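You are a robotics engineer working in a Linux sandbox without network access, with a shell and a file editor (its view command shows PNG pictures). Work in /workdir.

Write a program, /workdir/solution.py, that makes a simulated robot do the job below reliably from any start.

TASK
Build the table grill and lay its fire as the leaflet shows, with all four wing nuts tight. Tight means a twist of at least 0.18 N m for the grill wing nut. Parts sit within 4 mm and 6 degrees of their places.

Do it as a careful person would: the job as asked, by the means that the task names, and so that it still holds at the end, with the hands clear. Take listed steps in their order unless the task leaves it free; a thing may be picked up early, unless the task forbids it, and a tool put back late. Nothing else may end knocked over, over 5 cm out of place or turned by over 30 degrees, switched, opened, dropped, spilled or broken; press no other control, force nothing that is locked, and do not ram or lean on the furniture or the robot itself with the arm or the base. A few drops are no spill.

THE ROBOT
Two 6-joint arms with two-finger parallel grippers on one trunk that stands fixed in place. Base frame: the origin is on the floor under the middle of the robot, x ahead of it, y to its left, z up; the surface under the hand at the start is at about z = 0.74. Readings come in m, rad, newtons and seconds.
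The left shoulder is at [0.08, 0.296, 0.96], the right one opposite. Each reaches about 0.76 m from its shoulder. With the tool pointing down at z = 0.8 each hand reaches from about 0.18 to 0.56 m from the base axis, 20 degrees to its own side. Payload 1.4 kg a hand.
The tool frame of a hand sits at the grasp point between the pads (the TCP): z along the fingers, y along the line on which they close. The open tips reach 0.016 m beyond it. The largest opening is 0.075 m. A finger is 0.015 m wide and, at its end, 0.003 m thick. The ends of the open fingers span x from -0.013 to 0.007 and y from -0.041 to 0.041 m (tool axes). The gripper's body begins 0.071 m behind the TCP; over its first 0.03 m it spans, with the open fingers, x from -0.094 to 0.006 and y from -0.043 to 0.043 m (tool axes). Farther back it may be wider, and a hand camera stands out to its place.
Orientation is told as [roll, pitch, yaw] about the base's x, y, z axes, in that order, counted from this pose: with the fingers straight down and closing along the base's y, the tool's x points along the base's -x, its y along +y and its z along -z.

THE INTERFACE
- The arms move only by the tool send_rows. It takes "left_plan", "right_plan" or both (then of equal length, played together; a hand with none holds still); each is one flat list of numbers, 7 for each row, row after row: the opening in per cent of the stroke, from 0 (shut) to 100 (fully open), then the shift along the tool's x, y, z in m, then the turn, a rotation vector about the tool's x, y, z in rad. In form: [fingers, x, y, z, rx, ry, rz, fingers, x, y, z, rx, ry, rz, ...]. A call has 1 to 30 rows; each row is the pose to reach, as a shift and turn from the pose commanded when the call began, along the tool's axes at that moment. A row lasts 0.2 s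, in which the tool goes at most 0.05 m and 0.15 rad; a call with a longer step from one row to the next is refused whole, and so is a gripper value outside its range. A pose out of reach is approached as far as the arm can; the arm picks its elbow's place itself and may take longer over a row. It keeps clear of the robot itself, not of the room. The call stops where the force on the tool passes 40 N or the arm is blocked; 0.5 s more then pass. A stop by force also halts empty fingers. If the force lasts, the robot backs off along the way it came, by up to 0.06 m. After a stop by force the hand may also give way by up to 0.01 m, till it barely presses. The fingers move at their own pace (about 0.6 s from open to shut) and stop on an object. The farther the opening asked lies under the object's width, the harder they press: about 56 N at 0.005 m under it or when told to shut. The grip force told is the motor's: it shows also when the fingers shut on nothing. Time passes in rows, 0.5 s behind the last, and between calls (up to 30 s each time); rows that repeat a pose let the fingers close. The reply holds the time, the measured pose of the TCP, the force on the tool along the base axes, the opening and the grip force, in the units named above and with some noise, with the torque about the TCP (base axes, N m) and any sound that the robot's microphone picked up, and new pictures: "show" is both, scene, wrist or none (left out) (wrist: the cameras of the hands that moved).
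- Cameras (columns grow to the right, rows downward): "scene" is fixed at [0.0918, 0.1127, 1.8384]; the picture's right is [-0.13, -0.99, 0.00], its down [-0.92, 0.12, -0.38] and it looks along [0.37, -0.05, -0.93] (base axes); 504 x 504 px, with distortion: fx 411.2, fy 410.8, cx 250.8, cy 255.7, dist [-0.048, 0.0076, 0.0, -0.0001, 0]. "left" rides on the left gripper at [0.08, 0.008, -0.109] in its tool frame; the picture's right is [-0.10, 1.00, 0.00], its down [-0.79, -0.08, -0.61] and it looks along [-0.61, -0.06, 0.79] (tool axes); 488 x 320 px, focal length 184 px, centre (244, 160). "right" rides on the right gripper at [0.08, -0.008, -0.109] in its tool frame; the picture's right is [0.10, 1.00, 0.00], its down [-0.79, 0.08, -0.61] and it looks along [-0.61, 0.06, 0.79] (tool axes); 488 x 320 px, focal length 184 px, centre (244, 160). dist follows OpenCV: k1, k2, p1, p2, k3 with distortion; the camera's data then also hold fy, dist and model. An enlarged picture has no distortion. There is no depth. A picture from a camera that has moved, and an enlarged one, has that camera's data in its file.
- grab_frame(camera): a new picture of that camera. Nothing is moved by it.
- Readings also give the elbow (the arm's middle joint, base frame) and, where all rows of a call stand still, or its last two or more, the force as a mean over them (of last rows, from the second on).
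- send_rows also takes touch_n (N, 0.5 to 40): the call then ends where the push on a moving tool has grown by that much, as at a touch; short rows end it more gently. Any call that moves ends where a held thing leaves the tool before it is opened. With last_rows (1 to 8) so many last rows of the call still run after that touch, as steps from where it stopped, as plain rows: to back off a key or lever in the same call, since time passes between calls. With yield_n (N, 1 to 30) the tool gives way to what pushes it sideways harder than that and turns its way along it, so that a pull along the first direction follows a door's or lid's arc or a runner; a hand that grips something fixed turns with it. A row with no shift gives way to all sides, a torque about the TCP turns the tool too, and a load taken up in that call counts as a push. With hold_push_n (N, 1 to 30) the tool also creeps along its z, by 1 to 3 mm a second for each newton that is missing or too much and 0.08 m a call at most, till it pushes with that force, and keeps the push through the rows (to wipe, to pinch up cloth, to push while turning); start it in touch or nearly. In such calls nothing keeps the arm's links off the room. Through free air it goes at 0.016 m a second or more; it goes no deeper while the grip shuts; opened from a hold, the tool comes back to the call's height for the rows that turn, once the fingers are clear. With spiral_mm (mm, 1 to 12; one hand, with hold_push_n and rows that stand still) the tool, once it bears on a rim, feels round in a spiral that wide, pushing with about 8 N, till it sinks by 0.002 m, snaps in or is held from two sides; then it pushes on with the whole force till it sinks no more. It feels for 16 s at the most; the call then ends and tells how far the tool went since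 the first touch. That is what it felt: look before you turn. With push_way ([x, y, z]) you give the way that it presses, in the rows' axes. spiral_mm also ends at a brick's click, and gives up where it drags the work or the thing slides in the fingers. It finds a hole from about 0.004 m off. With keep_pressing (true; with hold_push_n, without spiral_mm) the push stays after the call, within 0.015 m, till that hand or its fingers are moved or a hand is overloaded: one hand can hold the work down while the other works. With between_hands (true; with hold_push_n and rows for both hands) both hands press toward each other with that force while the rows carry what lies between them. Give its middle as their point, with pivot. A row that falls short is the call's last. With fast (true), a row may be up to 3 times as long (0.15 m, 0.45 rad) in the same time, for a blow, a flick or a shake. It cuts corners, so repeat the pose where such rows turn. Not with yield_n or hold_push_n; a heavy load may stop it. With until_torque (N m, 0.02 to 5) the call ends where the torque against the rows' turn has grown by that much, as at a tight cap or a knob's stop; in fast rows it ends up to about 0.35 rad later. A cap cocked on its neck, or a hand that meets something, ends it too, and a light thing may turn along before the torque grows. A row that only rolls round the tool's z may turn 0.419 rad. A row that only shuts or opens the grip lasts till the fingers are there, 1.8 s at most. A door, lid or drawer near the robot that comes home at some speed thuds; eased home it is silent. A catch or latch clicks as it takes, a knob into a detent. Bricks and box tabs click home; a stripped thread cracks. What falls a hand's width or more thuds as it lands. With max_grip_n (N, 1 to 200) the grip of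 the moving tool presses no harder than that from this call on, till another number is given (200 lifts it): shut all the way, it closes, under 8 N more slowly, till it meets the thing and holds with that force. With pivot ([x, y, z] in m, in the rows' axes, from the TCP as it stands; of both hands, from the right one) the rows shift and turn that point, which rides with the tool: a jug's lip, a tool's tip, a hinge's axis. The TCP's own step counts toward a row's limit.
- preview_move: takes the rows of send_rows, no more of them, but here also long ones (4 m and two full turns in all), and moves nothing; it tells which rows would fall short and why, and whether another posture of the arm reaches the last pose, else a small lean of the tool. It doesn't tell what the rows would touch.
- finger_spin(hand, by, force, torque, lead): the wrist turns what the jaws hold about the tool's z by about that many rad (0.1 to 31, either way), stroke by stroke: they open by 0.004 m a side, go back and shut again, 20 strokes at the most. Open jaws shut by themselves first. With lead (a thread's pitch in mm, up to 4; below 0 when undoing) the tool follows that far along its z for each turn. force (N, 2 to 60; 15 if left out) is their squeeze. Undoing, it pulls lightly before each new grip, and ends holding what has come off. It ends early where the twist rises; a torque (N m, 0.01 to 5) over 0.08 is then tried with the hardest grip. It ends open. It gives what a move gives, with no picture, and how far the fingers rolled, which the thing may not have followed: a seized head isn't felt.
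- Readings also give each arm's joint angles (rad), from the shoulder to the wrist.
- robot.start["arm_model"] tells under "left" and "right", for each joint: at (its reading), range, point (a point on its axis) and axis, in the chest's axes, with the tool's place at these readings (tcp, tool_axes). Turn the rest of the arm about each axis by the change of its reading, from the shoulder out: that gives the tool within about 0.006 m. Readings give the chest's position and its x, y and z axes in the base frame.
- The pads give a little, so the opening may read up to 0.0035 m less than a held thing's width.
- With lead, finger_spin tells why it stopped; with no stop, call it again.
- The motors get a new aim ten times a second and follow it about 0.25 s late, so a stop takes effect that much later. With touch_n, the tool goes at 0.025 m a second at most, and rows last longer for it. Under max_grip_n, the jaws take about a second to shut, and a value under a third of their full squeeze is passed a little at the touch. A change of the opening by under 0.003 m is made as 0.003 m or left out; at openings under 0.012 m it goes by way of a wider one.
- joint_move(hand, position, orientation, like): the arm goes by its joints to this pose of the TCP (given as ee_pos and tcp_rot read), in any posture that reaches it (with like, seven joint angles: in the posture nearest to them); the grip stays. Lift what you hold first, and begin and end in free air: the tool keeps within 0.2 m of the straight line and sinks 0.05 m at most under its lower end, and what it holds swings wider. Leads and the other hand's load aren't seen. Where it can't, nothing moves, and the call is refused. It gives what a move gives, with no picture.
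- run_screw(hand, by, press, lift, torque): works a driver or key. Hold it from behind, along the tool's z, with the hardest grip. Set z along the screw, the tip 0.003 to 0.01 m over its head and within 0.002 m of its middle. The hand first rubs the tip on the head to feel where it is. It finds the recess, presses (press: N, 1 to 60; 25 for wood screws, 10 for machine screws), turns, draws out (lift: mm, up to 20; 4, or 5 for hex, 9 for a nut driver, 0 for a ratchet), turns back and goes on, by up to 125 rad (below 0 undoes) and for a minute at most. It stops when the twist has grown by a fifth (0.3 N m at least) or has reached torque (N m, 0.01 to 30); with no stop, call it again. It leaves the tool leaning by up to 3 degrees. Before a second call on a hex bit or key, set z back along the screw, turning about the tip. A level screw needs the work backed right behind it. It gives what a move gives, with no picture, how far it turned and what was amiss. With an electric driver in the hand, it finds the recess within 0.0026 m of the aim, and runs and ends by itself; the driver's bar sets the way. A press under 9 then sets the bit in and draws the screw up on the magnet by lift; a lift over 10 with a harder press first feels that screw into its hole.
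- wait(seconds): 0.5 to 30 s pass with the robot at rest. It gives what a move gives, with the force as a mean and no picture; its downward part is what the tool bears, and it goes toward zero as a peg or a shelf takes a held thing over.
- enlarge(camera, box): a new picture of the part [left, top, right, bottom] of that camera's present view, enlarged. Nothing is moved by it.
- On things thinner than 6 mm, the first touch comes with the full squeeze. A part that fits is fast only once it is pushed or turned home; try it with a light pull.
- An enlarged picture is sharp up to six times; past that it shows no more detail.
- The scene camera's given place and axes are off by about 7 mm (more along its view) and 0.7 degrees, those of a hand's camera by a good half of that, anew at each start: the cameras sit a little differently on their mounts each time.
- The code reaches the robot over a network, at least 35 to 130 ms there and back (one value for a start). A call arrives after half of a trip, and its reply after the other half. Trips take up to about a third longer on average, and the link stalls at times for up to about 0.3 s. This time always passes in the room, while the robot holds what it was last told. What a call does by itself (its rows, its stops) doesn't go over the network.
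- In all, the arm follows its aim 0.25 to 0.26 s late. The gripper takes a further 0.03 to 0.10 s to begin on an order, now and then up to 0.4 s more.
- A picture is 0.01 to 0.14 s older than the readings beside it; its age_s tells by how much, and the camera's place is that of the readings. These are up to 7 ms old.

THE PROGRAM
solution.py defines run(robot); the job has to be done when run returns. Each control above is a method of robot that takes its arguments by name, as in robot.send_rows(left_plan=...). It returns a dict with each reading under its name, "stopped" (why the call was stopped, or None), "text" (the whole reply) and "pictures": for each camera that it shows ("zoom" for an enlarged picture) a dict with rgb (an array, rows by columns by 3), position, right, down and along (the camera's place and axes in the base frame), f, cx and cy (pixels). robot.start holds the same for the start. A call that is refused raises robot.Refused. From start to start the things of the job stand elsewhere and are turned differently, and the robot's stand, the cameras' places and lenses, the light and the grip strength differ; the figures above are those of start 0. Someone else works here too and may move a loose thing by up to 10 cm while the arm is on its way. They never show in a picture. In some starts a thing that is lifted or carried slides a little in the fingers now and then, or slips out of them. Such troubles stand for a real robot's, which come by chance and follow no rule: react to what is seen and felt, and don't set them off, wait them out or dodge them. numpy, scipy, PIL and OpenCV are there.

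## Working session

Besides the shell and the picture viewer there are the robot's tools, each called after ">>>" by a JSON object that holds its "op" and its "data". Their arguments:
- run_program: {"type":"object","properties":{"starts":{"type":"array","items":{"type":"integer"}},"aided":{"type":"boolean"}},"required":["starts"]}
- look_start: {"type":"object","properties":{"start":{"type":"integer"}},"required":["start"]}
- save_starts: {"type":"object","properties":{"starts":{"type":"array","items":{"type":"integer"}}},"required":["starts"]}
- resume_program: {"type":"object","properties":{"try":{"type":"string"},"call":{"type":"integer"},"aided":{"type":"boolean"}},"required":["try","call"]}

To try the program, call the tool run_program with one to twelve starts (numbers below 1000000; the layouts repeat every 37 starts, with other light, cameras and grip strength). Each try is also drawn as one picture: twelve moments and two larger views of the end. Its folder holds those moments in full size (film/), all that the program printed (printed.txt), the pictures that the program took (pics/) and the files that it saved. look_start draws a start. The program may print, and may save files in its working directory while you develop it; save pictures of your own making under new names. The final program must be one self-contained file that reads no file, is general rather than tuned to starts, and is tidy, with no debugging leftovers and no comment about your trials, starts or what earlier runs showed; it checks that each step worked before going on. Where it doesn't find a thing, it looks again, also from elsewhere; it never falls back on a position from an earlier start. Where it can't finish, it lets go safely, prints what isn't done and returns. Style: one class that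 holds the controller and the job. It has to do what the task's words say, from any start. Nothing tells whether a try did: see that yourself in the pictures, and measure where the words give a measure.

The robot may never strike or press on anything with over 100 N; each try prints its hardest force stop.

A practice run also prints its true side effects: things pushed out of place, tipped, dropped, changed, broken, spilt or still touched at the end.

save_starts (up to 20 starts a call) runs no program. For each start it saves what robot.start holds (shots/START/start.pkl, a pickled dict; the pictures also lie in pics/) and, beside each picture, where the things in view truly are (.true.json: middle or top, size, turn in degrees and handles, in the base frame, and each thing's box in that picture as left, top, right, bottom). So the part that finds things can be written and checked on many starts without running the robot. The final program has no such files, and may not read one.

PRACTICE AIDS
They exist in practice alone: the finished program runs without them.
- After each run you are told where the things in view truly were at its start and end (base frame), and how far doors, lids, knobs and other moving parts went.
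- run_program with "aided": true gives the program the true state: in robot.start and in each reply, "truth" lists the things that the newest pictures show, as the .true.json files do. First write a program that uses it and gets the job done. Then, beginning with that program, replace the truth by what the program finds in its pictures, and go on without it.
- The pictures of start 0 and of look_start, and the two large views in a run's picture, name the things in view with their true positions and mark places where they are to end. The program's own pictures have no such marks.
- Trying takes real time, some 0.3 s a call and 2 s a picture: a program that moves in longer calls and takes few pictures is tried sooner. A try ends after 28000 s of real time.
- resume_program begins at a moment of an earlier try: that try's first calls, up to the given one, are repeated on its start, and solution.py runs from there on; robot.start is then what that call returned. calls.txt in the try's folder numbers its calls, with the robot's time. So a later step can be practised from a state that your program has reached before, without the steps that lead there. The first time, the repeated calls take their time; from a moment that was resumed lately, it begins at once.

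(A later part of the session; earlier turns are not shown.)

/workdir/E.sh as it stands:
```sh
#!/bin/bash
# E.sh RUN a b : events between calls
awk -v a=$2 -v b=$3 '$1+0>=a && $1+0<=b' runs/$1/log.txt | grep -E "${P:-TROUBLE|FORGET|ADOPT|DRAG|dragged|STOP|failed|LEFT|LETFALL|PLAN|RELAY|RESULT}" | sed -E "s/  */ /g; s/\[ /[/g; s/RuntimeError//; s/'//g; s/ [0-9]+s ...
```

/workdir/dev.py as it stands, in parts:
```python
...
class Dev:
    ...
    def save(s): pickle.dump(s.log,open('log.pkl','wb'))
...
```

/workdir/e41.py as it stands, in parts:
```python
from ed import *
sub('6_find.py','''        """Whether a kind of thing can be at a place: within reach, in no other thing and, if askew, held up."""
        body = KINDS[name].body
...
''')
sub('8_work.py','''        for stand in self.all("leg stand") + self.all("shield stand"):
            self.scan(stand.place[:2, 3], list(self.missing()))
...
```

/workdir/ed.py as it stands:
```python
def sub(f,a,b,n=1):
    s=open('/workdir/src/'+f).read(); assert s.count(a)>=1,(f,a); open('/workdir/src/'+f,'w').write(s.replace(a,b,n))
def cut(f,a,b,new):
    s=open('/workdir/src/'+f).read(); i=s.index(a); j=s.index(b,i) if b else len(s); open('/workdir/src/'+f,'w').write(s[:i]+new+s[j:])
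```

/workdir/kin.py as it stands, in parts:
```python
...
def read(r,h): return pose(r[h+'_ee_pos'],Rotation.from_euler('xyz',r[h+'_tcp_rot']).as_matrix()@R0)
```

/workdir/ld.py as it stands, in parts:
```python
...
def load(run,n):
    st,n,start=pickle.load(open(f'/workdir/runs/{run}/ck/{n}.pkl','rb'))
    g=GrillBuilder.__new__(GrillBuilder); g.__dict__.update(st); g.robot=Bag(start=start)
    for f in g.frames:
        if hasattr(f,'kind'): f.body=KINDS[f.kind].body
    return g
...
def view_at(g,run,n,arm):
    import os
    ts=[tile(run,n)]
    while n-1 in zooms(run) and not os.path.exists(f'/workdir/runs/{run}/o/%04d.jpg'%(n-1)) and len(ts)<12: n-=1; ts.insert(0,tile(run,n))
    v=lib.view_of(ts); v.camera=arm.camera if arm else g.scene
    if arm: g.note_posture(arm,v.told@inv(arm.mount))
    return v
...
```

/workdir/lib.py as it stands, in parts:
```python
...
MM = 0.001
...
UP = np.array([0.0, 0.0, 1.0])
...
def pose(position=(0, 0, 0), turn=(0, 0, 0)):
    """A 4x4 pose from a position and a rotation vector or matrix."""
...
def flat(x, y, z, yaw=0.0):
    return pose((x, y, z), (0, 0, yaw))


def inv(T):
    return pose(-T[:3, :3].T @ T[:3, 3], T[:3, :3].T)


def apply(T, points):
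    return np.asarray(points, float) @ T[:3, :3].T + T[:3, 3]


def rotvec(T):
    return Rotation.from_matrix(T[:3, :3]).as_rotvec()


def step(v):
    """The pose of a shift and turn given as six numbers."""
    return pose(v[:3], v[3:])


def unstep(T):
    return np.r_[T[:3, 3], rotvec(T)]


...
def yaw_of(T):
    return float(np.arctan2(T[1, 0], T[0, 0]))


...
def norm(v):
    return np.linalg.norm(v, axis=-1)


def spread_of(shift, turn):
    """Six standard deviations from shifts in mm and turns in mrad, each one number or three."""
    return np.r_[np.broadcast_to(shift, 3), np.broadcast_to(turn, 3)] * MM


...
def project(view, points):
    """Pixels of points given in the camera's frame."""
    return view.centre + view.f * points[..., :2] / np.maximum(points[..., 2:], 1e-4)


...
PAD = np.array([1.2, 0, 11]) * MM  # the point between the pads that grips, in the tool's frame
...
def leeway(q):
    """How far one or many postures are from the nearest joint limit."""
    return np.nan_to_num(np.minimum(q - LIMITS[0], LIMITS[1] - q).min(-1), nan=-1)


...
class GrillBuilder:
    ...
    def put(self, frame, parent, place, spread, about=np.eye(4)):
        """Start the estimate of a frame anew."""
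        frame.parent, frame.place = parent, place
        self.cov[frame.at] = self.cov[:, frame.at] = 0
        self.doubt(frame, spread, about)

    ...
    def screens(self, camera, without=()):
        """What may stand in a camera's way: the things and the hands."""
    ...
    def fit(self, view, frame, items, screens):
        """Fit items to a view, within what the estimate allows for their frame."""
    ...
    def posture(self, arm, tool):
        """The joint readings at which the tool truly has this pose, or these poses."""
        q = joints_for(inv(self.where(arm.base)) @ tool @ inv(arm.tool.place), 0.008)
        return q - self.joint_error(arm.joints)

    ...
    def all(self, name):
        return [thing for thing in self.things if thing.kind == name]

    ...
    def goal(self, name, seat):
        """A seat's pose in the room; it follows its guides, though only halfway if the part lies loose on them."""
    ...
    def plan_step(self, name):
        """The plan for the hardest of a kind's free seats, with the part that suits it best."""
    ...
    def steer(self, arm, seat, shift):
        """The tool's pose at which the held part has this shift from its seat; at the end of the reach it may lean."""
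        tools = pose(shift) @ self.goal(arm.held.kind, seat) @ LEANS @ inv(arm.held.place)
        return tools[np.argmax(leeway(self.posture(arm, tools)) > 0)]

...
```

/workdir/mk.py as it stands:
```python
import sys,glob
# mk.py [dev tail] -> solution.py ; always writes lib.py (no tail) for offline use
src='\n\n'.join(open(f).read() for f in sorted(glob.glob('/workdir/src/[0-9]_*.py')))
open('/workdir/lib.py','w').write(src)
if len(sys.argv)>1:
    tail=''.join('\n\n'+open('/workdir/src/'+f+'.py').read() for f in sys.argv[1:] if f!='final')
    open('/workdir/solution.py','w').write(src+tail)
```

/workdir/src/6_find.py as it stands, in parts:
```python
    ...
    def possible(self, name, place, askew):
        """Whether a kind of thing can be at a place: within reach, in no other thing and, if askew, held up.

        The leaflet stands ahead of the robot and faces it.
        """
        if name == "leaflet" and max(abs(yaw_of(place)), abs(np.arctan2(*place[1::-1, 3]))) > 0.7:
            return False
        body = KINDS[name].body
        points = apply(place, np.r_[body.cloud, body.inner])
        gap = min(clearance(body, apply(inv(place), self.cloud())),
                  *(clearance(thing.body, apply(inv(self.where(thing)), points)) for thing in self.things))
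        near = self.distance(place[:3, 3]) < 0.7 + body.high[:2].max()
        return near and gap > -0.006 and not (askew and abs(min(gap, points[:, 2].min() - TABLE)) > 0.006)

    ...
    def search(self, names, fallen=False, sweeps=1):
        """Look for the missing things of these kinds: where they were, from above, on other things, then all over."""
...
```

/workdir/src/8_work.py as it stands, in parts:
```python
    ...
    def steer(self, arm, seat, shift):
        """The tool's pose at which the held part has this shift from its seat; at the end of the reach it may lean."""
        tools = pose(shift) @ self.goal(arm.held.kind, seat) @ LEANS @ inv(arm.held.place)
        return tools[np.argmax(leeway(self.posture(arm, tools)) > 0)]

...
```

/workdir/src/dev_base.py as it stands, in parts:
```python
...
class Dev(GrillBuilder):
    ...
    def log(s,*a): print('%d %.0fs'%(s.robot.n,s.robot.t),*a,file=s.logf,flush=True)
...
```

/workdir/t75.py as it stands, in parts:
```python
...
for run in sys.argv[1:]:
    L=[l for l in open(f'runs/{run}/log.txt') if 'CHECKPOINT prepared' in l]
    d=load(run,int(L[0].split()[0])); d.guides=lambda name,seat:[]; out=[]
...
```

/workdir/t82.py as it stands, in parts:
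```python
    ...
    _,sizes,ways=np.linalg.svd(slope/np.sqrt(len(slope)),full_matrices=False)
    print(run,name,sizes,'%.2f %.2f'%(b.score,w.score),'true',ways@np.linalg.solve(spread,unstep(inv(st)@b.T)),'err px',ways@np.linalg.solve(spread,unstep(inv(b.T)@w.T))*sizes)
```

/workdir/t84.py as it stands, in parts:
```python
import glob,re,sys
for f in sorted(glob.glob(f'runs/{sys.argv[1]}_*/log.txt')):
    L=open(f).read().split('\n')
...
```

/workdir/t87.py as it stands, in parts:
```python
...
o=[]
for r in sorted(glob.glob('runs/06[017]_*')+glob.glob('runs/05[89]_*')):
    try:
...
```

```bash
cd /workdir && P="see leg 19|held" N=14 W=150 ./E.sh 067_start90 135 190; P="see leg 19|held" N=14 W=150 ./E.sh 068_start90 135 190; P="see leg 22|held" N=12 W=150 ./E.sh 067_start77 310 440; python3 - <<'EOF'
from PIL import Image
ims=[Image.open(f'/workdir/runs/{r}/o/{n:04d}.jpg') for r,n in (('067_start90',169),('068_start90',169),('067_start77',545),('069_start77',365))]
print([i.size for i in ims])
W=max(i.width for i in ims);H=max(i.height for i in ims)
c=Image.new('RGB',(2*W,2*H))
for k,i in enumerate(ims): c.paste(i,(k%2*W,k//2*H))
c.save('/tmp/c.png')
EOF
```

```text
142 see leg 19 0.81 137 [-0.3 0.5 0.7 -10 5.5 -8.2] m1.0
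142 held [-2.8 0. -1.2 -2. 11 9.4] w15.2
148 see leg 19 0.73 118 [0. 0.5 -0.4 -23 1.7 -2. ] m0.5
153 see leg 19 0.63 116 [0. -0. -0.1 -5.3 0.2 0. ] m0.3
160 see leg 19 0.68 118 [-0. -0. -0. -2.4 0.2 -0.3] m0.2
169 see leg 19 0.68 100 [-0.1 -0. -0.1 -2.8 0.7 1.7] m0.4
174 see leg 19 0.70 100 [-0.1 -0.1 0. -0.7 -0.1 0.6] m0.2
179 see leg 19 0.67 95 [-0. -0.1 0.1 -0.8 -0.3 -0.2] m0.2
184 see leg 19 0.62 97 [-0. -0. -0. -1.4 0. 0.5] m0.2
189 see leg 19 0.60 99 [-0. -0.1 0.1 -0.6 -0.1 -0. ] m0.2
143 see leg 19 0.78 145 [0.4 0.2 -0. -5.5 -6.3 -6.2] m0.5
143 held [-1.3 -0.1 -0. 8.1 -0.1 3.1] w15.1
149 see leg 19 0.71 127 [0. -0.2 -0. -3.1 -0.1 -0.9] m0.3
154 see leg 19 0.71 124 [0. 0.1 -0. 0.3 -0.1 -0.1] m0.2
161 see leg 19 0.76 128 [-0. 0.1 0. 0.5 0.4 -0.8] m0.2
169 see leg 19 0.71 108 [-0. 0. 0. 0.3 0.4 -0.1] m0.1
174 see leg 19 0.70 93 [-0. -0. 0. 0.1 0.4 -0.7] m0.2
180 see leg 19 0.67 92 [0. -0. 0.1 0.3 0.3 -0.3] m0.2
187 see leg 19 0.83 106 [-0. -0.2 -0.2 -0.2 0. 1. ] m0.2
313 see leg 22 0.80 130 [0.2 1. -0.1 18 -1.9 -0.2] m0.4
313 held [0.7 -0.1 0.8 1.9 -16 -0.6] w15.1
319 see leg 22 0.78 110 [0. -0. 0. -1.8 0.4 0.7] m0.2
324 see leg 22 0.78 109 [-0. -0. 0. -2. 0.2 -1.1] m0.3
331 see leg 22 0.69 110 [-0. 0. -0. -0.7 0.3 0.7] m0.1
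338 see leg 22 0.77 100 [-0. -0. -0.1 -0.7 0.5 0.5] m0.2
343 see leg 22 0.75 109 [0. -0.1 -0. -1.5 0.3 -0.3] m0.2
350 see leg 22 0.73 110 [0. 0.1 0. -0.1 0. 0. ] m0.3
359 see leg 22 0.76 100 [0. 0. 0. -0.4 0.3 -0.2] m0.1
364 see leg 22 0.81 108 [-0. 0. -0.1 -7.7 0.6 1.8] m0.2
371 see leg 22 0.75 106 [-0. 0.5 0.1 5.3 0.1 2.7] m0.7
378 see leg 22 0.76 103 [0. 0.3 0.1 -0.6 0.2 1.3] m0.6
[(762, 434), (754, 430), (536, 428), (924, 436)]
```

View /tmp/c.png

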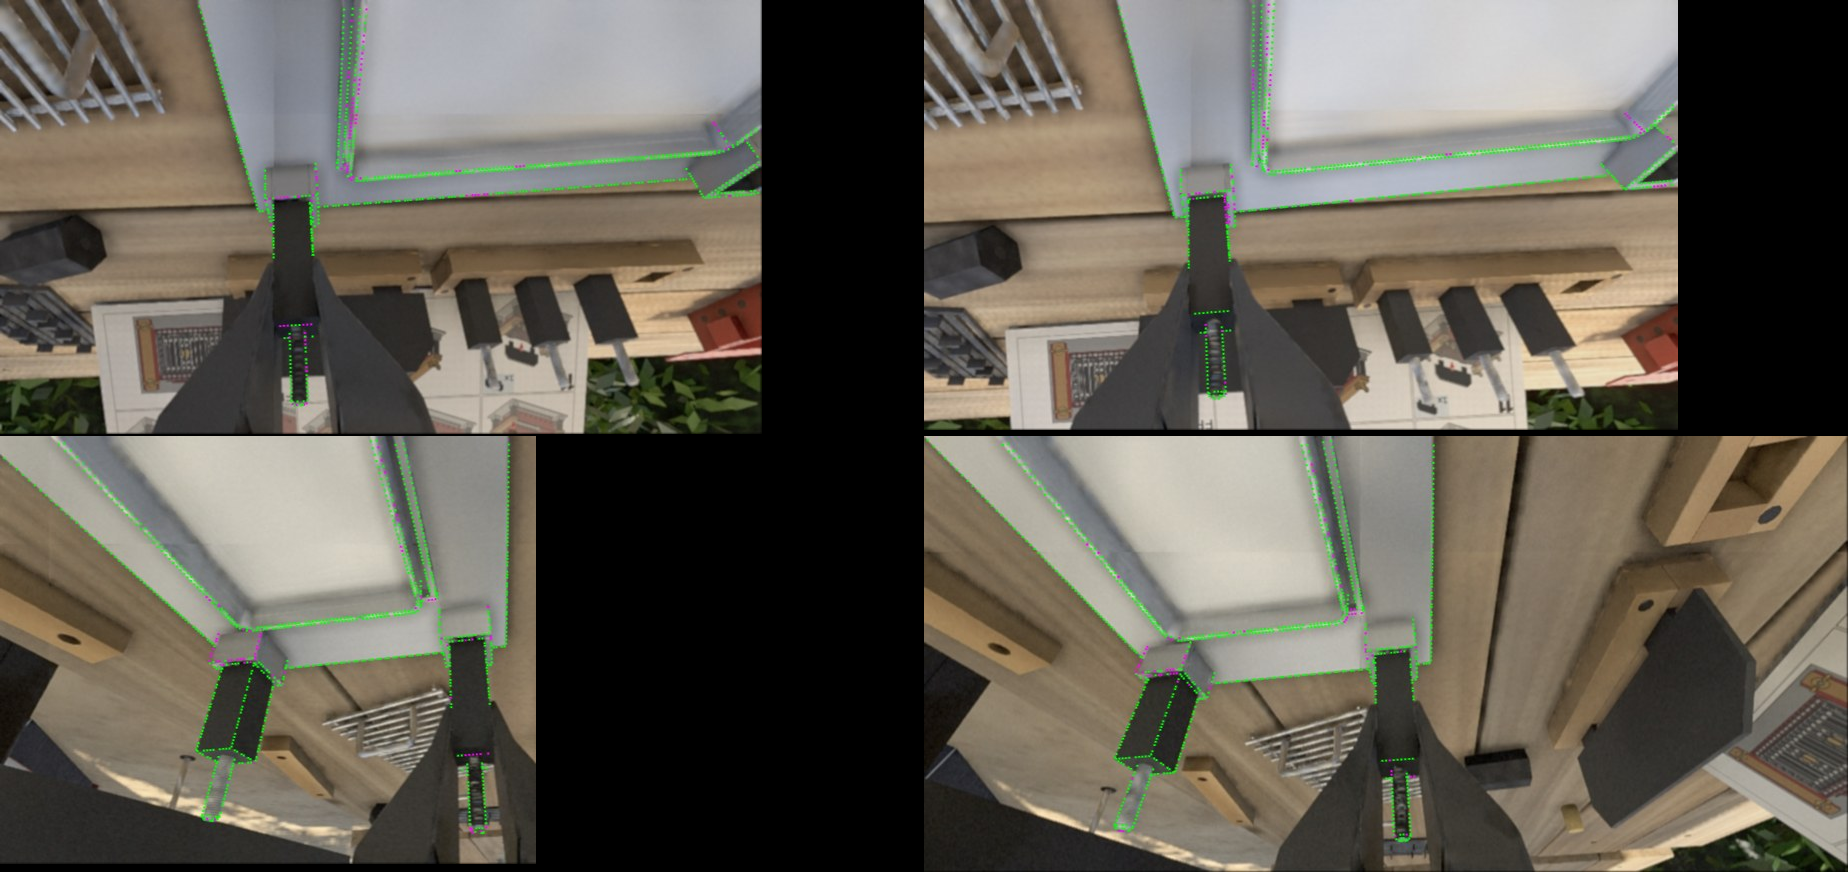

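```bash
cd /workdir && cat > t90.py <<'EOF'
from ld import *
import copy
for run,ck,ns in (('067_start90',125,(142,148,153,160,200)),('067_start77',297,(313,319,324,331,460)),('067_start95',203,())):
    import os
    g=load(run,ck); g.tried=[]
    plan=g.plan_step('leg'); arm,part=plan.arm,plan.part
    avail=sorted(int(f[:4]) for f in os.listdir(f'runs/{run}/o'))
    if not ns: ns=(222,228,235,280,345)
    for n in ns:
        n=min(avail,key=lambda a:abs(a-n))
        arm.held,arm.plan,arm.width=part,plan,0.0151; arm.parked=False
        v=view_at(g,run,n,arm)
        g.put(part,arm.tool,inv(plan.hold),spread_of((1.2,0.6,1),(40,60,25)),plan.hold@pose(PAD))
        out=[]
        for sw in np.arange(-4,5)*0.1:
            part.place=pose(PAD,(0,sw,0))@pose(-PAD)@inv(plan.hold)
            f=g.fit(v,part,[(part.body,np.eye(4))],g.screens(v.camera,[part]))
            u=unstep(pose(-PAD)@part.place@step(f.step)@plan.hold@pose(PAD))*1000
            out.append('%.2f(%d,%d,%d)'%(f.score,u[0],u[2],u[4]))
        print(run[-2:],n,' '.join(out))
EOF
timeout 300 python3 t90.py
```

```text
90 142 0.43(1,0,-441) 0.53(0,0,-204) 0.61(0,0,-127) 0.77(-2,-1,3) 0.80(-2,-1,10) 0.62(-1,0,126) 0.61(0,0,225) 0.62(0,0,237) 0.59(1,0,359)
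90 148 0.42(0,0,-412) 0.58(0,0,-136) 0.56(0,0,-139) 0.64(-2,-1,19) 0.59(-1,0,72) 0.62(-2,0,83) 0.58(-3,0,131) 0.47(0,0,277) 0.56(1,1,414)
90 153 0.48(0,0,-253) 0.57(0,0,-157) 0.56(0,0,-138) 0.58(0,0,-129) 0.59(-1,0,90) 0.59(-1,0,101) 0.58(-1,0,138) 0.57(-3,0,187) 0.46(1,0,410)
90 160 0.40(1,0,-410) 0.51(0,0,-146) 0.54(0,0,-140) 0.57(0,0,-107) 0.61(-1,0,61) 0.64(-1,0,110) 0.64(-1,0,120) 0.63(-3,0,195) 0.53(1,0,414)
90 201 0.45(0,0,-290) 0.59(0,0,-142) 0.58(0,0,-162) 0.60(-1,0,-85) 0.60(-2,-1,30) 0.60(0,0,154) 0.60(0,0,203) 0.58(0,0,242) 0.61(-2,0,337)
77 313 0.49(1,0,-352) 0.52(0,0,-218) 0.71(1,0,-40) 0.79(0,0,-20) 0.79(0,0,-17) 0.66(2,1,105) 0.73(-3,-1,170) 0.60(-2,0,237) 0.56(-2,0,344)
77 319 0.50(0,0,-297) 0.56(0,0,-201) 0.75(0,0,-26) 0.77(0,0,-19) 0.79(0,0,-13) 0.81(0,0,56) 0.78(-2,0,132) 0.64(-1,0,300) 0.63(1,0,401)
77 324 0.47(0,0,-296) 0.53(0,0,-173) 0.74(0,0,-21) 0.78(0,0,-16) 0.82(0,0,-9) 0.76(0,0,57) 0.78(-2,-1,170) 0.69(-1,0,287) 0.67(-2,0,365)
77 331 0.49(0,0,-296) 0.49(0,0,-229) 0.66(0,0,-49) 0.72(0,0,-9) 0.75(0,0,42) 0.73(0,0,92) 0.74(0,0,176) 0.71(0,0,231) 0.69(-2,0,353)
77 460 0.57(0,0,-299) 0.56(0,0,-217) 0.80(0,0,-20) 0.81(0,0,-16) 0.83(0,0,-11) 0.77(1,1,60) 0.71(-2,0,133) 0.70(-2,0,263) 0.65(-1,0,332)
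95 224 0.51(0,0,-468) 0.46(0,0,-217) 0.52(0,0,-95) 0.56(0,0,-68) 0.55(-1,0,44) 0.56(0,0,91) 0.51(0,0,152) 0.42(-1,0,279) 0.42(0,0,382)
95 229 0.51(0,0,-438) 0.47(0,0,-197) 0.52(0,0,-70) 0.57(0,0,-60) 0.56(0,0,43) 0.55(0,0,84) 0.47(0,0,189) 0.44(-1,0,299) 0.49(2,0,397)
95 237 0.41(-1,0,-258) 0.43(0,-1,-181) 0.55(0,0,-73) 0.58(0,0,-58) 0.60(0,0,38) 0.58(0,0,74) 0.51(0,0,154) 0.47(-1,0,262) 0.46(0,0,372)
95 277 0.49(0,0,-459) 0.46(0,0,-174) 0.53(0,0,-157) 0.59(0,0,-57) 0.60(0,0,8) 0.58(-1,0,97) 0.52(0,0,154) 0.47(0,0,273) 0.42(1,0,442)
95 347 0.43(0,0,-466) 0.44(0,0,-346) 0.44(0,0,-228) 0.42(1,0,-194) 0.45(0,0,29) 0.47(0,0,138) 0.49(0,0,242) 0.54(0,0,341) 0.62(0,0,423)
```

```bash
cd /workdir && cat > t90.py <<'EOF'
from ld import *
import os
ims=[]
for run,ck,ns in (('067_start90',125,(142,148,160)),('067_start77',297,(313,331,460)),('067_start95',203,(224,237,347))):
    g=load(run,ck); g.tried=[]
    plan=g.plan_step('leg'); arm,part=plan.arm,plan.part
    for n in ns:
        arm.held,arm.plan,arm.width=part,plan,0.0151; arm.parked=False
        v=view_at(g,run,n,arm)
        g.put(part,arm.tool,inv(plan.hold),spread_of((1.2,0.6,1),(40,60,25)),plan.hold@pose(PAD))
        out=[]
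        for sw,dz,dx in product((-.15,0,.15),np.arange(-9,10,3),(-4,0,4)):
            part.place=pose(PAD,(0,sw,0))@pose(-PAD+(dx*MM,0,0))@inv(plan.hold)@flat(0,0,dz*MM)
            f=g.fit(v,part,[(part.body,np.eye(4))],g.screens(v.camera,[part]))
            u=unstep(pose(-PAD)@part.place@step(f.step)@plan.hold@pose(PAD))*1000
            out.append('%.2f(%d,%d,%d)'%(f.score,u[0],u[2],u[4]))
        print(run[-2:],n,' '.join(sorted(out)[::-1][:6]))
        c=project(v,apply(inv(arm.camera.place),PAD[None]))[0].astype(int)
        im=(255*(np.clip(v.rgb,0,255)/255.)**.5).astype(np.uint8)[...,::-1]
        k=v.f/184
        M=np.float32([[6/k,0,150-c[0]*6/k],[0,6/k,400-c[1]*6/k]])
        ims.append(cv2.warpAffine(im,M,(220+80,720),flags=cv2.INTER_CUBIC)[:,50:250])
cv2.imwrite('/tmp/c.png',np.hstack(ims))
EOF
timeout 300 python3 t90.py
```

```text
90 142 0.80(-3,0,23) 0.80(-2,-1,10) 0.79(-3,0,-9) 0.79(-3,-1,-13) 0.76(-4,1,37) 0.75(-2,-2,-2)
90 148 0.74(-4,0,-2) 0.72(-4,0,-3) 0.72(-3,0,-13) 0.71(-3,-1,-17) 0.68(-5,0,112) 0.68(-4,4,130)
90 160 0.70(-4,0,-9) 0.69(-4,4,153) 0.69(-3,3,148) 0.67(-3,0,-24) 0.66(-3,-1,-25) 0.66(-2,2,38)
77 313 0.80(0,1,-5) 0.79(0,1,-9) 0.79(0,0,-21) 0.79(0,0,-17) 0.76(0,2,8) 0.75(0,3,2)
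77 331 0.77(-2,3,156) 0.77(-2,2,67) 0.76(-4,0,190) 0.76(-4,-2,190) 0.76(-4,-1,180) 0.75(0,0,42)
77 460 0.85(0,1,2) 0.83(0,1,6) 0.83(0,0,-11) 0.81(0,6,149) 0.81(0,0,-18) 0.80(-1,7,160)
95 224 0.67(3,8,-52) 0.63(4,8,-65) 0.63(0,8,125) 0.62(2,5,-13) 0.61(4,7,177) 0.61(-1,5,152)
95 237 0.67(3,8,-52) 0.66(4,8,-68) 0.64(1,4,53) 0.64(0,8,182) 0.63(5,6,-83) 0.62(5,8,16)
95 347 0.53(9,7,115) 0.53(7,4,163) 0.52(7,8,7) 0.52(6,2,128) 0.52(3,-1,199) 0.51(4,7,151)
```

View /tmp/c.png

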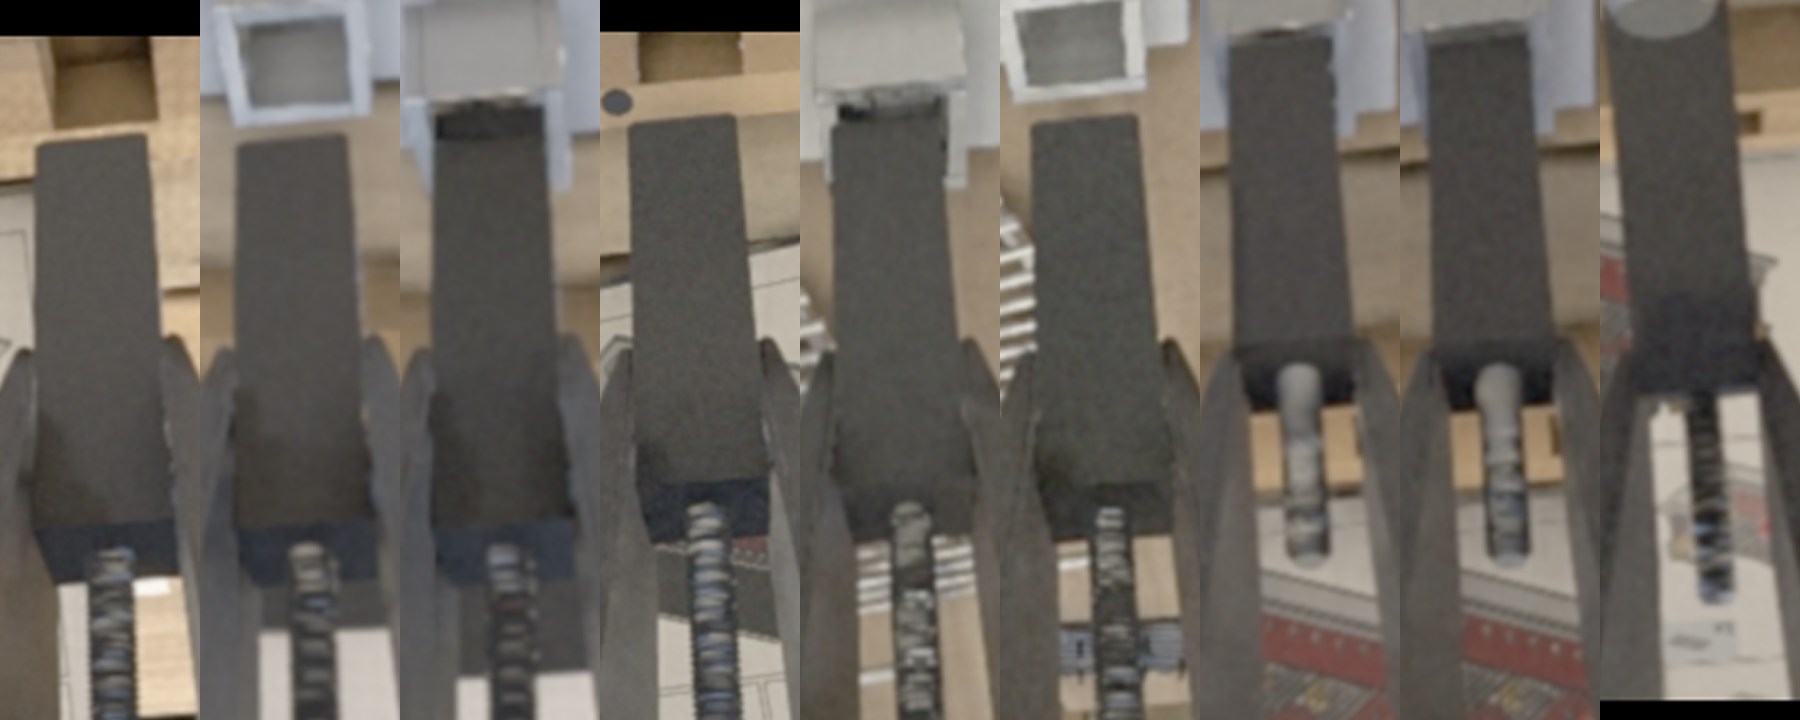

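```bash
cd /workdir && cat > t91.py <<'EOF'
from ld import *
import time
g=load('067_start101',1669)
plan=g.plan_step('shield'); arm,part=plan.arm,plan.part
print(arm.name,plan.cost,apply(plan.hold,PAD)*1000)
arm.held,arm.plan=part,plan
for sw in np.arange(-0.3,0.31,0.05):
    g.put(part,arm.tool,pose(PAD,(0,sw,0))@pose(-PAD)@inv(plan.hold),spread_of(1,1))
    out=[]
    for h in (0.04,0.02,0,-0.014):
        t=time.time(); T=g.steer(arm,plan.seat,UP*h); dt=time.time()-t
        T0=pose(UP*h)@g.goal('shield',plan.seat)@inv(part.place)
        out.append('%.2f>%.2f lean %.2f'%(leeway(g.posture(arm,T0)),leeway(g.posture(arm,T)),norm(rotvec(inv(T0)@T))))
    print('%.2f'%sw,out,'%.3f'%dt)
import glob
for r in sorted(glob.glob('runs/06[017]_*')):
    n=[l.split()[0] for l in open(r+'/log.txt') if 'prepared' in l]
    if n:
        g=load(r[5:],n[0])
        print(['%.2f %.2f'%(yaw_of(t.place),np.arctan2(*t.place[1::-1,3])) for t in g.all('leaflet')],end=' ')
EOF
timeout 250 python3 t91.py; echo; awk 'length>120 {print FILENAME": "FNR}' src/[0-9]_*.py
```

```text
right 8.27415429295672 [ 0.   0.  75.5]
-0.30 ['-1.00>0.00 lean 0.06', '-1.00>0.00 lean 0.03', '-1.00>0.00 lean 0.01', '0.00>0.00 lean 0.00'] 0.001
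-0.25 ['-1.00>0.00 lean 0.04', '-1.00>0.00 lean 0.01', '0.00>0.00 lean 0.00', '0.01>0.01 lean 0.00'] 0.001
-0.20 ['-1.00>0.00 lean 0.01', '0.00>0.00 lean 0.00', '0.08>0.08 lean 0.00', '0.16>0.16 lean 0.00'] 0.001
-0.15 ['0.00>0.00 lean 0.00', '0.08>0.08 lean 0.00', '0.20>0.20 lean 0.00', '0.27>0.27 lean 0.00'] 0.000
-0.10 ['0.06>0.06 lean 0.00', '0.20>0.20 lean 0.00', '0.30>0.30 lean 0.00', '0.36>0.36 lean 0.00'] 0.000
-0.05 ['0.19>0.19 lean 0.00', '0.30>0.30 lean 0.00', '0.39>0.39 lean 0.00', '0.44>0.44 lean 0.00'] 0.000
-0.00 ['0.29>0.29 lean 0.00', '0.38>0.38 lean 0.00', '0.46>0.46 lean 0.00', '0.51>0.51 lean 0.00'] 0.000
0.05 ['0.37>0.37 lean 0.00', '0.46>0.46 lean 0.00', '0.53>0.53 lean 0.00', '0.57>0.57 lean 0.00'] 0.001
0.10 ['0.45>0.45 lean 0.00', '0.53>0.53 lean 0.00', '0.59>0.59 lean 0.00', '0.63>0.63 lean 0.00'] 0.001
0.15 ['0.52>0.52 lean 0.00', '0.59>0.59 lean 0.00', '0.65>0.65 lean 0.00', '0.69>0.69 lean 0.00'] 0.001
0.20 ['0.58>0.58 lean 0.00', '0.65>0.65 lean 0.00', '0.71>0.71 lean 0.00', '0.74>0.74 lean 0.00'] 0.001
0.25 ['0.64>0.64 lean 0.00', '0.70>0.70 lean 0.00', '0.76>0.76 lean 0.00', '0.79>0.79 lean 0.00'] 0.000
0.30 ['0.69>0.69 lean 0.00', '0.75>0.75 lean 0.00', '0.81>0.81 lean 0.00', '0.84>0.84 lean 0.00'] 0.001
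['-0.03 0.28'] ['0.03 0.02'] ['0.11 -0.11'] ['0.07 0.04'] ['0.02 0.04'] ['0.01 -0.03'] ['0.08 0.15'] ['0.06 0.00'] ['-0.05 0.09'] ['-0.04 0.04'] ['0.09 0.33'] ['-0.06 0.25'] ['-0.03 0.13'] ['-0.01 -0.02'] ['0.22 0.05'] ['0.19 0.17'] ['0.05 0.01'] ['0.00 0.26'] ['-0.04 0.19'] ['-0.12 -0.11'] ['0.05 0.24'] ['-0.01 0.15'] ['0.10 0.10'] ['0.11 -0.12'] ['0.12 -0.12'] ['-0.04 0.12'] ['0.21 0.02'] ['-0.08 0.08'] ['0.68 -0.90'] ['-0.06 -0.02'] ['0.16 0.15'] ['-0.01 0.02'] ['0.01 -0.16'] ['0.04 -0.01'] ['-0.02 0.26'] ['0.05 0.26'] 
```

```bash
cd /workdir && cat src/7_plan.py; head -30 src/1_geometry.py
```

```text
    # ------------------------------------------------------------ planning

    def loose(self, name):
        return [part for part in self.all(name) if part.seat is None]

    def due(self, name):
        """The loose parts of a kind that may be taken next; any that lie on the grill come first."""
        back, size = inv(self.plate.place), self.plate.body.high[:2]
        loose = self.loose(name)
        return [part for part in loose if (abs(apply(back, self.corners(part)))[:, :2] < size).all(1).any()] or loose

    def seats(self, name):
        """The free seats of a kind of part as poses on the foot plate, each in all the turns that will do."""
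        base = self.all("bowl")[0].seat @ flat(0, 0, -0.026) if name == "shield" else np.eye(4)
        taken = [part.seat for part in self.all(name) if part.seat is not None]
        spots = [base @ pose(np.array(spot) * MM) for spot in KINDS[name].seats]
        spots = [spot for spot in spots if all(norm((spot - other)[:3, 3]) > 0.01 for other in taken)]
        if name == "bowl" and spots:  # its pockets go to the back unless the arms can hardly work there
            back, front = sorted(turns_of("plate", spots[0]), key=lambda spot: -(self.plate.place @ spot)[0, 1])
            spots = [back if self.shield_cost(back) < self.shield_cost(front) + 4 else front]
        return [turns_of(name, spot) for spot in spots]

    def guides(self, name, seat):
        """The parts that decide where exactly a seat is."""
        if name in ("bowl", "handle", "nut"):
            reach = 0.2 if name == "bowl" else 0.06
            return [leg for leg in self.all("leg") if norm((leg.seat - seat)[:2, 3]) < reach]
        return self.all({"pan": "", "leg": "", "log": "grate", "lighter": "grate"}.get(name, "bowl"))

    def goal(self, name, seat):
        """A seat's pose in the room; it follows its guides, though only halfway if the part lies loose on them."""
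        guides, shift = self.guides(name, seat), np.eye(4)
        if name in ("bowl", "handle", "nut"):
            due, found = [np.array([apply(getattr(leg, field), STUD_TIP) for leg in guides]) * (1, 1, 0)
                          for field in ("seat", "place")]
            arms = due - due.mean(0)
            yaw = np.cross(arms, found - found.mean(0))[:, 2].sum() / max((arms ** 2).sum(), 1e-9)
            shift = flat(*found.mean(0), yaw) @ pose(-due.mean(0))
        elif guides:
            shift = step(unstep(guides[0].place @ inv(guides[0].seat)) * (1 if KINDS[name].guided else 0.5))
        return self.where(self.plate) @ shift @ seat

    def strain(self, arm, tools, lift):
        """What it costs to work at these tool poses; infinite if they, or the poses above, are out of reach."""
        room = np.minimum(leeway(self.posture(arm, tools)), leeway(self.posture(arm, above(tools, lift))))
        sight = PAD - arm.mount[:3, 3]
        tilt, slant = [np.arccos((-tools[..., 2, :3] @ way).clip(-1, 1)) for way in (UP, sight / norm(sight))]
        cost = (tilt / 0.6) ** 2 + 4 * (slant - 0.7).clip(0) ** 2 + 5 * (0.25 - room).clip(0)
        return np.where((room > 0.035) & (tilt < 1.15), cost, np.inf)

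    @staticmethod
    def best_opening(tool, width, cloud, lift):
        """The most room that the open hand has on its way down to a pose, and the opening that gives it."""
        choices = []
        for opening in np.minimum(width + np.array([0.02, 0.013, 0.008]), STROKE):
            room = 0.006
            for height in np.linspace(0, lift, 4):
                if room > 0:
                    room = min(room, hand_clearance(above(tool, height), opening, cloud, far=0.006))
            choices.append((room, opening))
            if room > 0.0055:
                break
        return max(choices)

    def plan(self, part, goals, lift, start=None, limit=np.inf, checks=150, known=None, others=None, busy=None):
        """The cheapest way to take a part and bring it to one of these poses with one grip, if there is one."""
        start = self.where(part) if start is None else start
        grips = grips_of(part.kind, bool(start[2, 2] < 0.95))
        downward = np.maximum(grips[0][:, :, 2] @ start[2], grips[1][:, :, 2] @ goals[0][2]) < -0.4
        takes, holds, widths, costs = [column[downward] for column in grips]
        picks, places = start @ takes, np.array(goals)[:, None] @ holds
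        totals = np.array([costs + self.distrust(arm, picks) + self.strain(arm, picks, HOVER)
                           + self.distrust(arm, places) + 1.5 * self.strain(arm, places, lift) for arm in self.arms])
        totals[[arm is busy for arm in self.arms]] = np.inf
        others = self.cloud(part) if others is None else others
        best, known = None, {} if known is None else known
        checks += len(known)

        def room(tool, width, at, height):
            key = tuple(np.r_[tool.ravel(), width].round(4))
            if key not in known:
                near = others[norm(others - tool[:3, 3]) < 0.26]
                known[key] = self.best_opening(tool, width, np.vstack([near, apply(at, part.body.cloud)]), height)
            return known[key]

        for index in np.argsort(totals, axis=None):
            side, goal, grip = np.unravel_index(index, totals.shape)
            cost = totals[side, goal, grip]
            if cost >= limit or len(known) > checks:
                break
            first, opening = room(picks[grip], widths[grip], start, HOVER)
            if first > 0.001:
                second, release = room(places[goal, grip], widths[grip], goals[goal], lift)
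                cost += 300 * ((0.005 - np.array([first, second])).clip(0)).sum()
                if second > 0.001 and cost < limit:
                    limit = cost
                    best = Bag(arm=self.arms[side], part=part, goal=goal, then=None, cost=cost, take=takes[grip],
                               hold=holds[grip], width=widths[grip], opening=opening, release=release)
        return best

    def foreseen(self, part):
        """Points on the things besides a part, and on the grill as it will stand."""
        grill = [apply(self.where(self.plate) @ pose(np.array(seat) * MM), KINDS[name].body.cloud)
                 for name in ("leg", "bowl", "handle", "nut") for seat in KINDS[name].seats]
        return np.vstack([self.cloud(part), *grill])

    def distrust(self, arm, tools):
        """The cost of these tool poses for being like the ones that have led to trouble."""
        return sum(2 * np.exp(-((tools - tool) ** 2 * (5, 5, 5, 1000)).sum((-1, -2)))
                   for other, tool in self.tried if other is arm)

    def shield_cost(self, seat):
        """What it costs to bring the wind shield to the pockets of a bowl on this seat."""
        goal = self.goal("bowl", seat) @ pose(np.subtract(KINDS["shield"].seats[0], KINDS["bowl"].seats[0]) * MM)
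        plans = [self.plan(part, turns_of("shield", goal), 0.04) for part in self.all("shield")]
        return sum(plan.cost if plan else 99 for plan in plans)

    def plan_step(self, name):
        """The plan for the hardest of a kind's free seats, with the part that suits it best."""
        plans = []
        for seats in self.seats(name):
            goals, best = [self.goal(name, seat) for seat in seats], None
            for part in self.due(name):
                best = self.plan(part, goals, KINDS[name].clear * MM, limit=best.cost if best else np.inf) or best
            if best:
                best.seat = seats[best.goal]
                plans.append(best)
        return max(plans, key=lambda plan: plan.cost, default=None)

    def free_spots(self, part):
        """Upright poses for a part with room round them, the handiest first. The grate may lie across the bowl."""
        if part.kind == "grate":
            yield from (self.where(self.all("bowl")[0]) @ flat(x, 0, 0.045, PI / 2) for x in (0, 0.025, -0.025))
        points = np.mgrid[0.24:0.56:0.02, -0.4:0.5:0.02].reshape(2, -1).T
        inside = np.minimum(points - np.min(self.sites, 0), np.max(self.sites, 0) - points).min(1)
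        points = points[inside > 0.3 * part.body.high[0]]
        cloud, used = self.cloud(part), []
        for point in points[np.argsort(norm((points - (0.34, 0)) * (1.5, 1)))]:
            if all(norm(point - other) > 0.05 for other in used):
                near = cloud[norm(cloud[:, :2] - point) < 0.18] * (1, 1, 0) + (0, 0, TABLE + 0.002)
                for yaw in np.arange(0, KINDS[part.kind].period - 0.01, PI / 6):
                    spot = flat(*point, TABLE, yaw)
                    if (abs(apply(inv(spot), near))[:, :2] - part.body.high[:2]).max(1).min(initial=1) > 0.02:
                        used.append(point)
                        yield spot

    def plan_relay(self, name, direct):
        """The plan to set a part down from where it goes home much better than by the direct plan, if there is one."""
        seats = turns_of(name, direct.seat) if direct else sum(self.seats(name), [])
        goals = [self.goal(name, seat) for seat in seats]
        best, limit = None, direct.cost - 1.5 if direct else np.inf
        for part in self.due(name) if limit > 0.5 else ():
            known = {}
            self.plan(part, [self.where(part)], 0, checks=400, known=known)
            free = any(room > 0.001 for room, _ in known.values()) or self.where(part)[2, 2] < 0.9
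            for spot in islice(self.free_spots(part), 72 if free else 0):
                spots = turns_of(name, spot)
                first = len(known) < 800 and self.plan(part, spots, 0.025, None, limit / 0.3, 30, known)
                rest = first and limit - 0.3 * first.cost
                second = first and self.plan(part, goals, KINDS[name].clear * MM, spot, rest, 30, known)
                if second:
                    best, limit = first, second.cost + 0.3 * first.cost - 0.3
                    best.spot, best.rest = spots[first.goal], np.eye(4)
        return best

    def plan_turn(self, part):
        """The plan to set a fallen part down so that it tips upright or else lies handier for that, if there is one.

        A nut goes on a handle, since the hand can lean farther up there.
        """
        rest = max(rests_of(part.kind), key=lambda rest: rest[2, :3] @ self.where(part)[2, :3])
        if rest[2, 2] > 0.95 or part.kind == "shield" or not self.plan(part, [self.where(part)], 0):
            return None
        lean, known = leaning(part.body, rest), {}
        handles = self.all("handle") if part.kind == "nut" else []
        points = [apply(self.where(handle), handle.body.high * UP) for handle in handles]
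        points += list(dict.fromkeys(tuple(spot[:3, 3]) for spot in self.free_spots(part)))[:25]
        spots = np.array([[flat(*point, yaw) for yaw in np.arange(12) * PI / 6] for point in points])
        for end, frames in product((lean, rest), spots):
            goals = (np.vstack(spots[:2]) if part.kind == "nut" else frames) @ lean
            if end is rest:
                frames = [frame for frame in frames if self.plan(part, goals, 0.025, frame @ rest, 17, 30, known)]
            plan = len(frames) and self.plan(part, frames @ end, 0.025, None, 18, 60, known)
            if plan:
                plan.spot, plan.rest = frames[plan.goal], end
                return plan
        return None

    def plan_handover(self, first):
        """The plan for the other hand to take the shield from the grip of a first plan, and where the hands meet."""
        part, plans = first.part, []
        spots = np.array([flat(x, 0, TABLE + 0.2, yaw) @ pose(turn=(roll, 0, 0)) @ pose(-part.body.centre)
                          for x in (0.36, 0.42, 0.48) for yaw in np.arange(24) * PI / 12
                          for roll in np.arange(-5, 6) * PI / 12])
        for seat in self.seats(part.kind)[0]:
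            goal = self.goal(part.kind, seat)
            others = np.r_[self.cloud(part), apply(goal @ first.hold, hand_cloud(STROKE))]
            plan = self.plan(part, [goal], KINDS[part.kind].clear * MM, goal, others=others, busy=first.arm)
            if plan:
                hands = [(first.arm, spots @ first.hold @ pose(-back * UP)) for back in (0, HOVER)]
                hands += [(plan.arm, spots @ raised(plan.take, back)) for back in (0, HOVER)]
                room = np.min([leeway(self.posture(arm, tools)) for arm, tools in hands], 0)
                apart = sum(-arm.side * tools[:, 1, 2] for arm, tools in hands)
                best = np.argmax(np.where(room > 0.08, apart + 5 * room.clip(0, 0.3), -np.inf))
                plan.seat, plan.spot = seat, spots[best]
                plans += [plan] * bool(room[best] > 0.08 and apart[best] > 1)
        return min(plans, key=lambda plan: plan.cost, default=None)

    def plan_pickup(self, part):
        """The plan to take the fallen shield by its edges, and then to pass it to the other hand."""
        plans, tried = [], list(self.tried)
        for busy in self.arms * 6:
            plan = self.plan(part, [part.place], 0, busy=busy)
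            if plan:
                self.tried.append((plan.arm, part.place @ plan.take))
                plan.then = self.plan_handover(plan)
                plans += [plan] * bool(plan.then)
        self.tried = tried
        return min(plans, key=lambda plan: plan.cost + plan.then.cost, default=None)

    def face_up(self, part):
        """Of the faces that a fallen part may as well stand on, settle on that to which it is turned most easily."""
        goals = [flat(*part.place[:2, 3], TABLE, yaw) for yaw in np.arange(12) * PI / 6]
        plans = [self.plan(part, goals, 0.025, part.place @ roll, checks=40) for roll in KINDS[part.kind].rolls]
        roll = KINDS[part.kind].rolls[np.argmin([plan.cost if plan else np.inf for plan in plans])]
        self.lay(part, part.place @ roll)

    @staticmethod
    def topples(part, way):
        """Whether a part is a handle on its edge, which falls flat when its top is drawn this way."""
        return part.kind == "handle" and abs(part.place[:3, 2] @ way) > 0.96

    def shifts(self, part, way, stride):
        """Ever longer shifts of a part with their costs, if any makes it easier to grip, nearer or more free."""
        others = self.cloud(part, *self.all("trunk")) * (1, 1, 0) + (0, 0, TABLE + 0.003)
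        fixed = self.cloud(*(thing for thing in self.things if thing.kind in ORDER and not thing.parent))
        shifts, rooms, costs = np.outer(np.arange(9) * stride, way), [], []
        least = min(0.003, clearance(part.body, apply(inv(part.place), fixed)) - 0.002)
        for shift in shifts:
            moved = pose(shift) @ part.place
            if costs and clearance(part.body, apply(inv(moved), fixed)) < least:
                break
            rooms.append(max(clearance(part.body, apply(inv(moved), others)), 0))
            bumps = sum(room < min(rooms[0], 0.002) for room in rooms)
            remote = max(self.distance(moved[:3, 3]) - 0.44, 0) + 3 * max(0.25 - moved[0, 3], 0)
            grip = self.plan(part, [moved], 0, moved, 14, 40)
            costs.append(40 * (remote - rooms[-1]) + 4 * norm(shift) + 0.8 * bumps + (grip.cost if grip else 14) / 2)
        if self.topples(part, way) and len(costs) > 3:
            costs[3] -= 10
        costs = np.where(np.less(costs, costs[0] - 0.3), costs, np.inf)
        return list(zip(costs, shifts)) if costs.min() < np.inf else []

    def hooks(self, part, way):
        """Arms and tool poses from which the shut fingers draw a part a way, with their costs and how they ride up.

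        Steep fingers behind a square upper edge on the part's middle line are best; pressing on its top is worst.
        """
        start, choices = self.where(part), []
        points = apply(start, part.body.cloud)
        heights = points @ (start[:3, 1] * np.sign(start[2, 1]) if part.kind == "shield" else UP)
        tops = points[heights > heights.max() - 0.001]
        gaps, behind, solid = [-depth_in(part.body.planes, apply(inv(start), probes - 0.002 * UP))
                               for probes in (tops - HOOK * way, tops - 0.014 * way, [tops.mean(0)])]
        free = (np.minimum(gaps, behind) > 0.0045) & (tops[:, 2] > TABLE + 0.006) & (not self.topples(part, way))
        tips = tops[free] - HOOK * way
        tips = np.array([tops.mean(0), *(tips[norm(tips - tip) < 0.009].mean(0) for tip in tips[::4])])
        hooked = np.arange(len(tips)) > 0
        tolls = (np.r_[3 if solid < 0.009 else np.inf, 500 * (HOOK - gaps[free][::4])]
                 + 2 * abs(np.cross(tips - points.mean(0), way)[:, 2]) / part.body.high[:2].max())
        for arm, lean, roll in product(self.arms, np.arange(12) * 0.1, np.arange(8) * PI / 4):
            for heading in np.arctan2(*(start - arm.foot)[1::-1, 3]), PI:
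                turn = pointing(heading, lean, roll)
                tools = np.tile(turn, (len(tips), 1, 1))
                tools[:, :3, 3] += tips - np.outer(hooked, way) * ((apply(turn, FINGER_ENDS) @ way).max() - 0.002)
                room = np.minimum(leeway(self.posture(arm, tools)), leeway(self.posture(arm, raised(tools, 0.03))))
                rides = np.where(hooked, riding(turn, way), 1)
                costs = tolls + 2 * rides ** 2 + lean ** 2 + 3 * (0.25 - room).clip(0) + self.distrust(arm, tools)
                reached = sorted(np.flatnonzero((room > 0.035) & (costs < np.inf)), key=costs.item)
                choices += [(costs[i], arm, tools[i], rides[i]) for i in {*reached[:4:3], *reached[-1:]}]
        return sorted(choices, key=lambda choice: choice[0])

    def plan_drag(self, part, stride=0.01):
        """The arm, the tool's pose at a part (in its frame) and the shift with which to draw it to a handier place."""
        others, best = self.cloud(part), Bag(cost=np.inf)
        others = others[norm(others - self.where(part)[:3, 3]) < 0.35]
        for way in np.c_[ring(1.0), np.zeros(16)]:
            shifts = self.shifts(part, way, stride)
            for toll, arm, tool, ride in self.hooks(part, way) if shifts else ():
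                low = raised(tool, -HOOK * (1 - ride))
                for cost, shift in shifts if toll + min(cost for cost, _ in shifts) < best.cost else ():
                    moved = pose(shift * 1.1) @ low if shift.any() else above(tool, 0.03)
                    if leeway(self.posture(arm, moved)) < 0.03 or hand_clearance(moved, 0, others, far=0.003) < 0.002:
                        break
                    if toll + cost < best.cost:
                        best = Bag(cost=toll + cost, arm=arm, part=part, take=inv(part.place) @ tool, shift=shift,
                                   opening=0, press=ride * min(4 + 170 * part.body.high[:2].min(), 12))
        return best if best.cost < np.inf else None
"""Builds the table grill and lays its fire.

Every part has a small solid model. The cameras find the parts by fitting the models' edges, and one Kalman
filter holds the parts' poses together with the errors of the arms and the cameras. Each part is then taken
with a grip that is free of collisions at both ends, steered over its seat by sight, set in and checked.
"""
from contextlib import suppress
from functools import cache
from itertools import islice, product
from types import SimpleNamespace as Bag

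import cv2
import numpy as np
from scipy.linalg import block_diag
from scipy.spatial import ConvexHull
from scipy.spatial.transform import Rotation

MM = 0.001
PI = np.pi
TABLE = 0.74
UP = np.array([0.0, 0.0, 1.0])


# ---------------------------------------------------------------- poses

def pose(position=(0, 0, 0), turn=(0, 0, 0)):
    """A 4x4 pose from a position and a rotation vector or matrix."""
    T = np.eye(4)
    turn = np.asarray(turn, float)
    T[:3, :3] = turn if turn.ndim == 2 else cv2.Rodrigues(turn)[0]
```

```bash
cd /workdir && cat > e42.py <<'EOF'
from ed import *
sub('8_work.py','leeway(self.posture(arm, tools)) > 0)]','leeway(self.posture(arm, tools)) > 0.01)]')
sub('6_find.py','place[1::-1, 3]))) > 0.7:','place[1::-1, 3]))) > 0.6:')
EOF
python3 e42.py; python3 - <<'EOF'
import glob,re,collections
full=collections.defaultdict(list)
for f in sorted(glob.glob('/workdir/runs/*/log.txt')):
    t=open(f).read()
    if 'prepared' in t and 'DONE handle' in t:
        r,s=re.search(r'(\d+)_start(\d+)',f).groups(); full[int(s)%37].append(r+('' if 'LEFT []' in t or 'DONE shield' in t else 'x'))
print({k:' '.join(full[k]) for k in range(37)})
EOF
python3 mk.py dev_base dev_show dev_x8 && python3 -c "import solution" && cp solution.py /tmp/solution_070.py && rm -rf /tmp/src_bak_070 && cp -r src /tmp/src_bak_070; df -h /workdir | tail -1
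```

```text
{0: '039x', 1: '058x 061x 067', 2: '039x', 3: '056 067', 4: '056x 059 067', 5: '058x 059x 061', 6: '052', 7: '039x 056 067', 8: '039x 061x 067', 9: '058x 059', 10: '052 067', 11: '058x 059 067', 12: '059', 13: '059', 14: '056', 15: '059', 16: '067', 17: '052x 059 061x 067', 18: '052x 056', 19: '058x 061', 20: '058x 061', 21: '058x 061 067', 22: '061', 23: '052', 24: '061', 25: '060', 26: '060', 27: '060 061x 067', 28: '060', 29: '060', 30: '060', 31: '060', 32: '060', 33: '060', 34: '060', 35: '060', 36: '060'}
/dev/vda        252G   26G   56G  32% /
```

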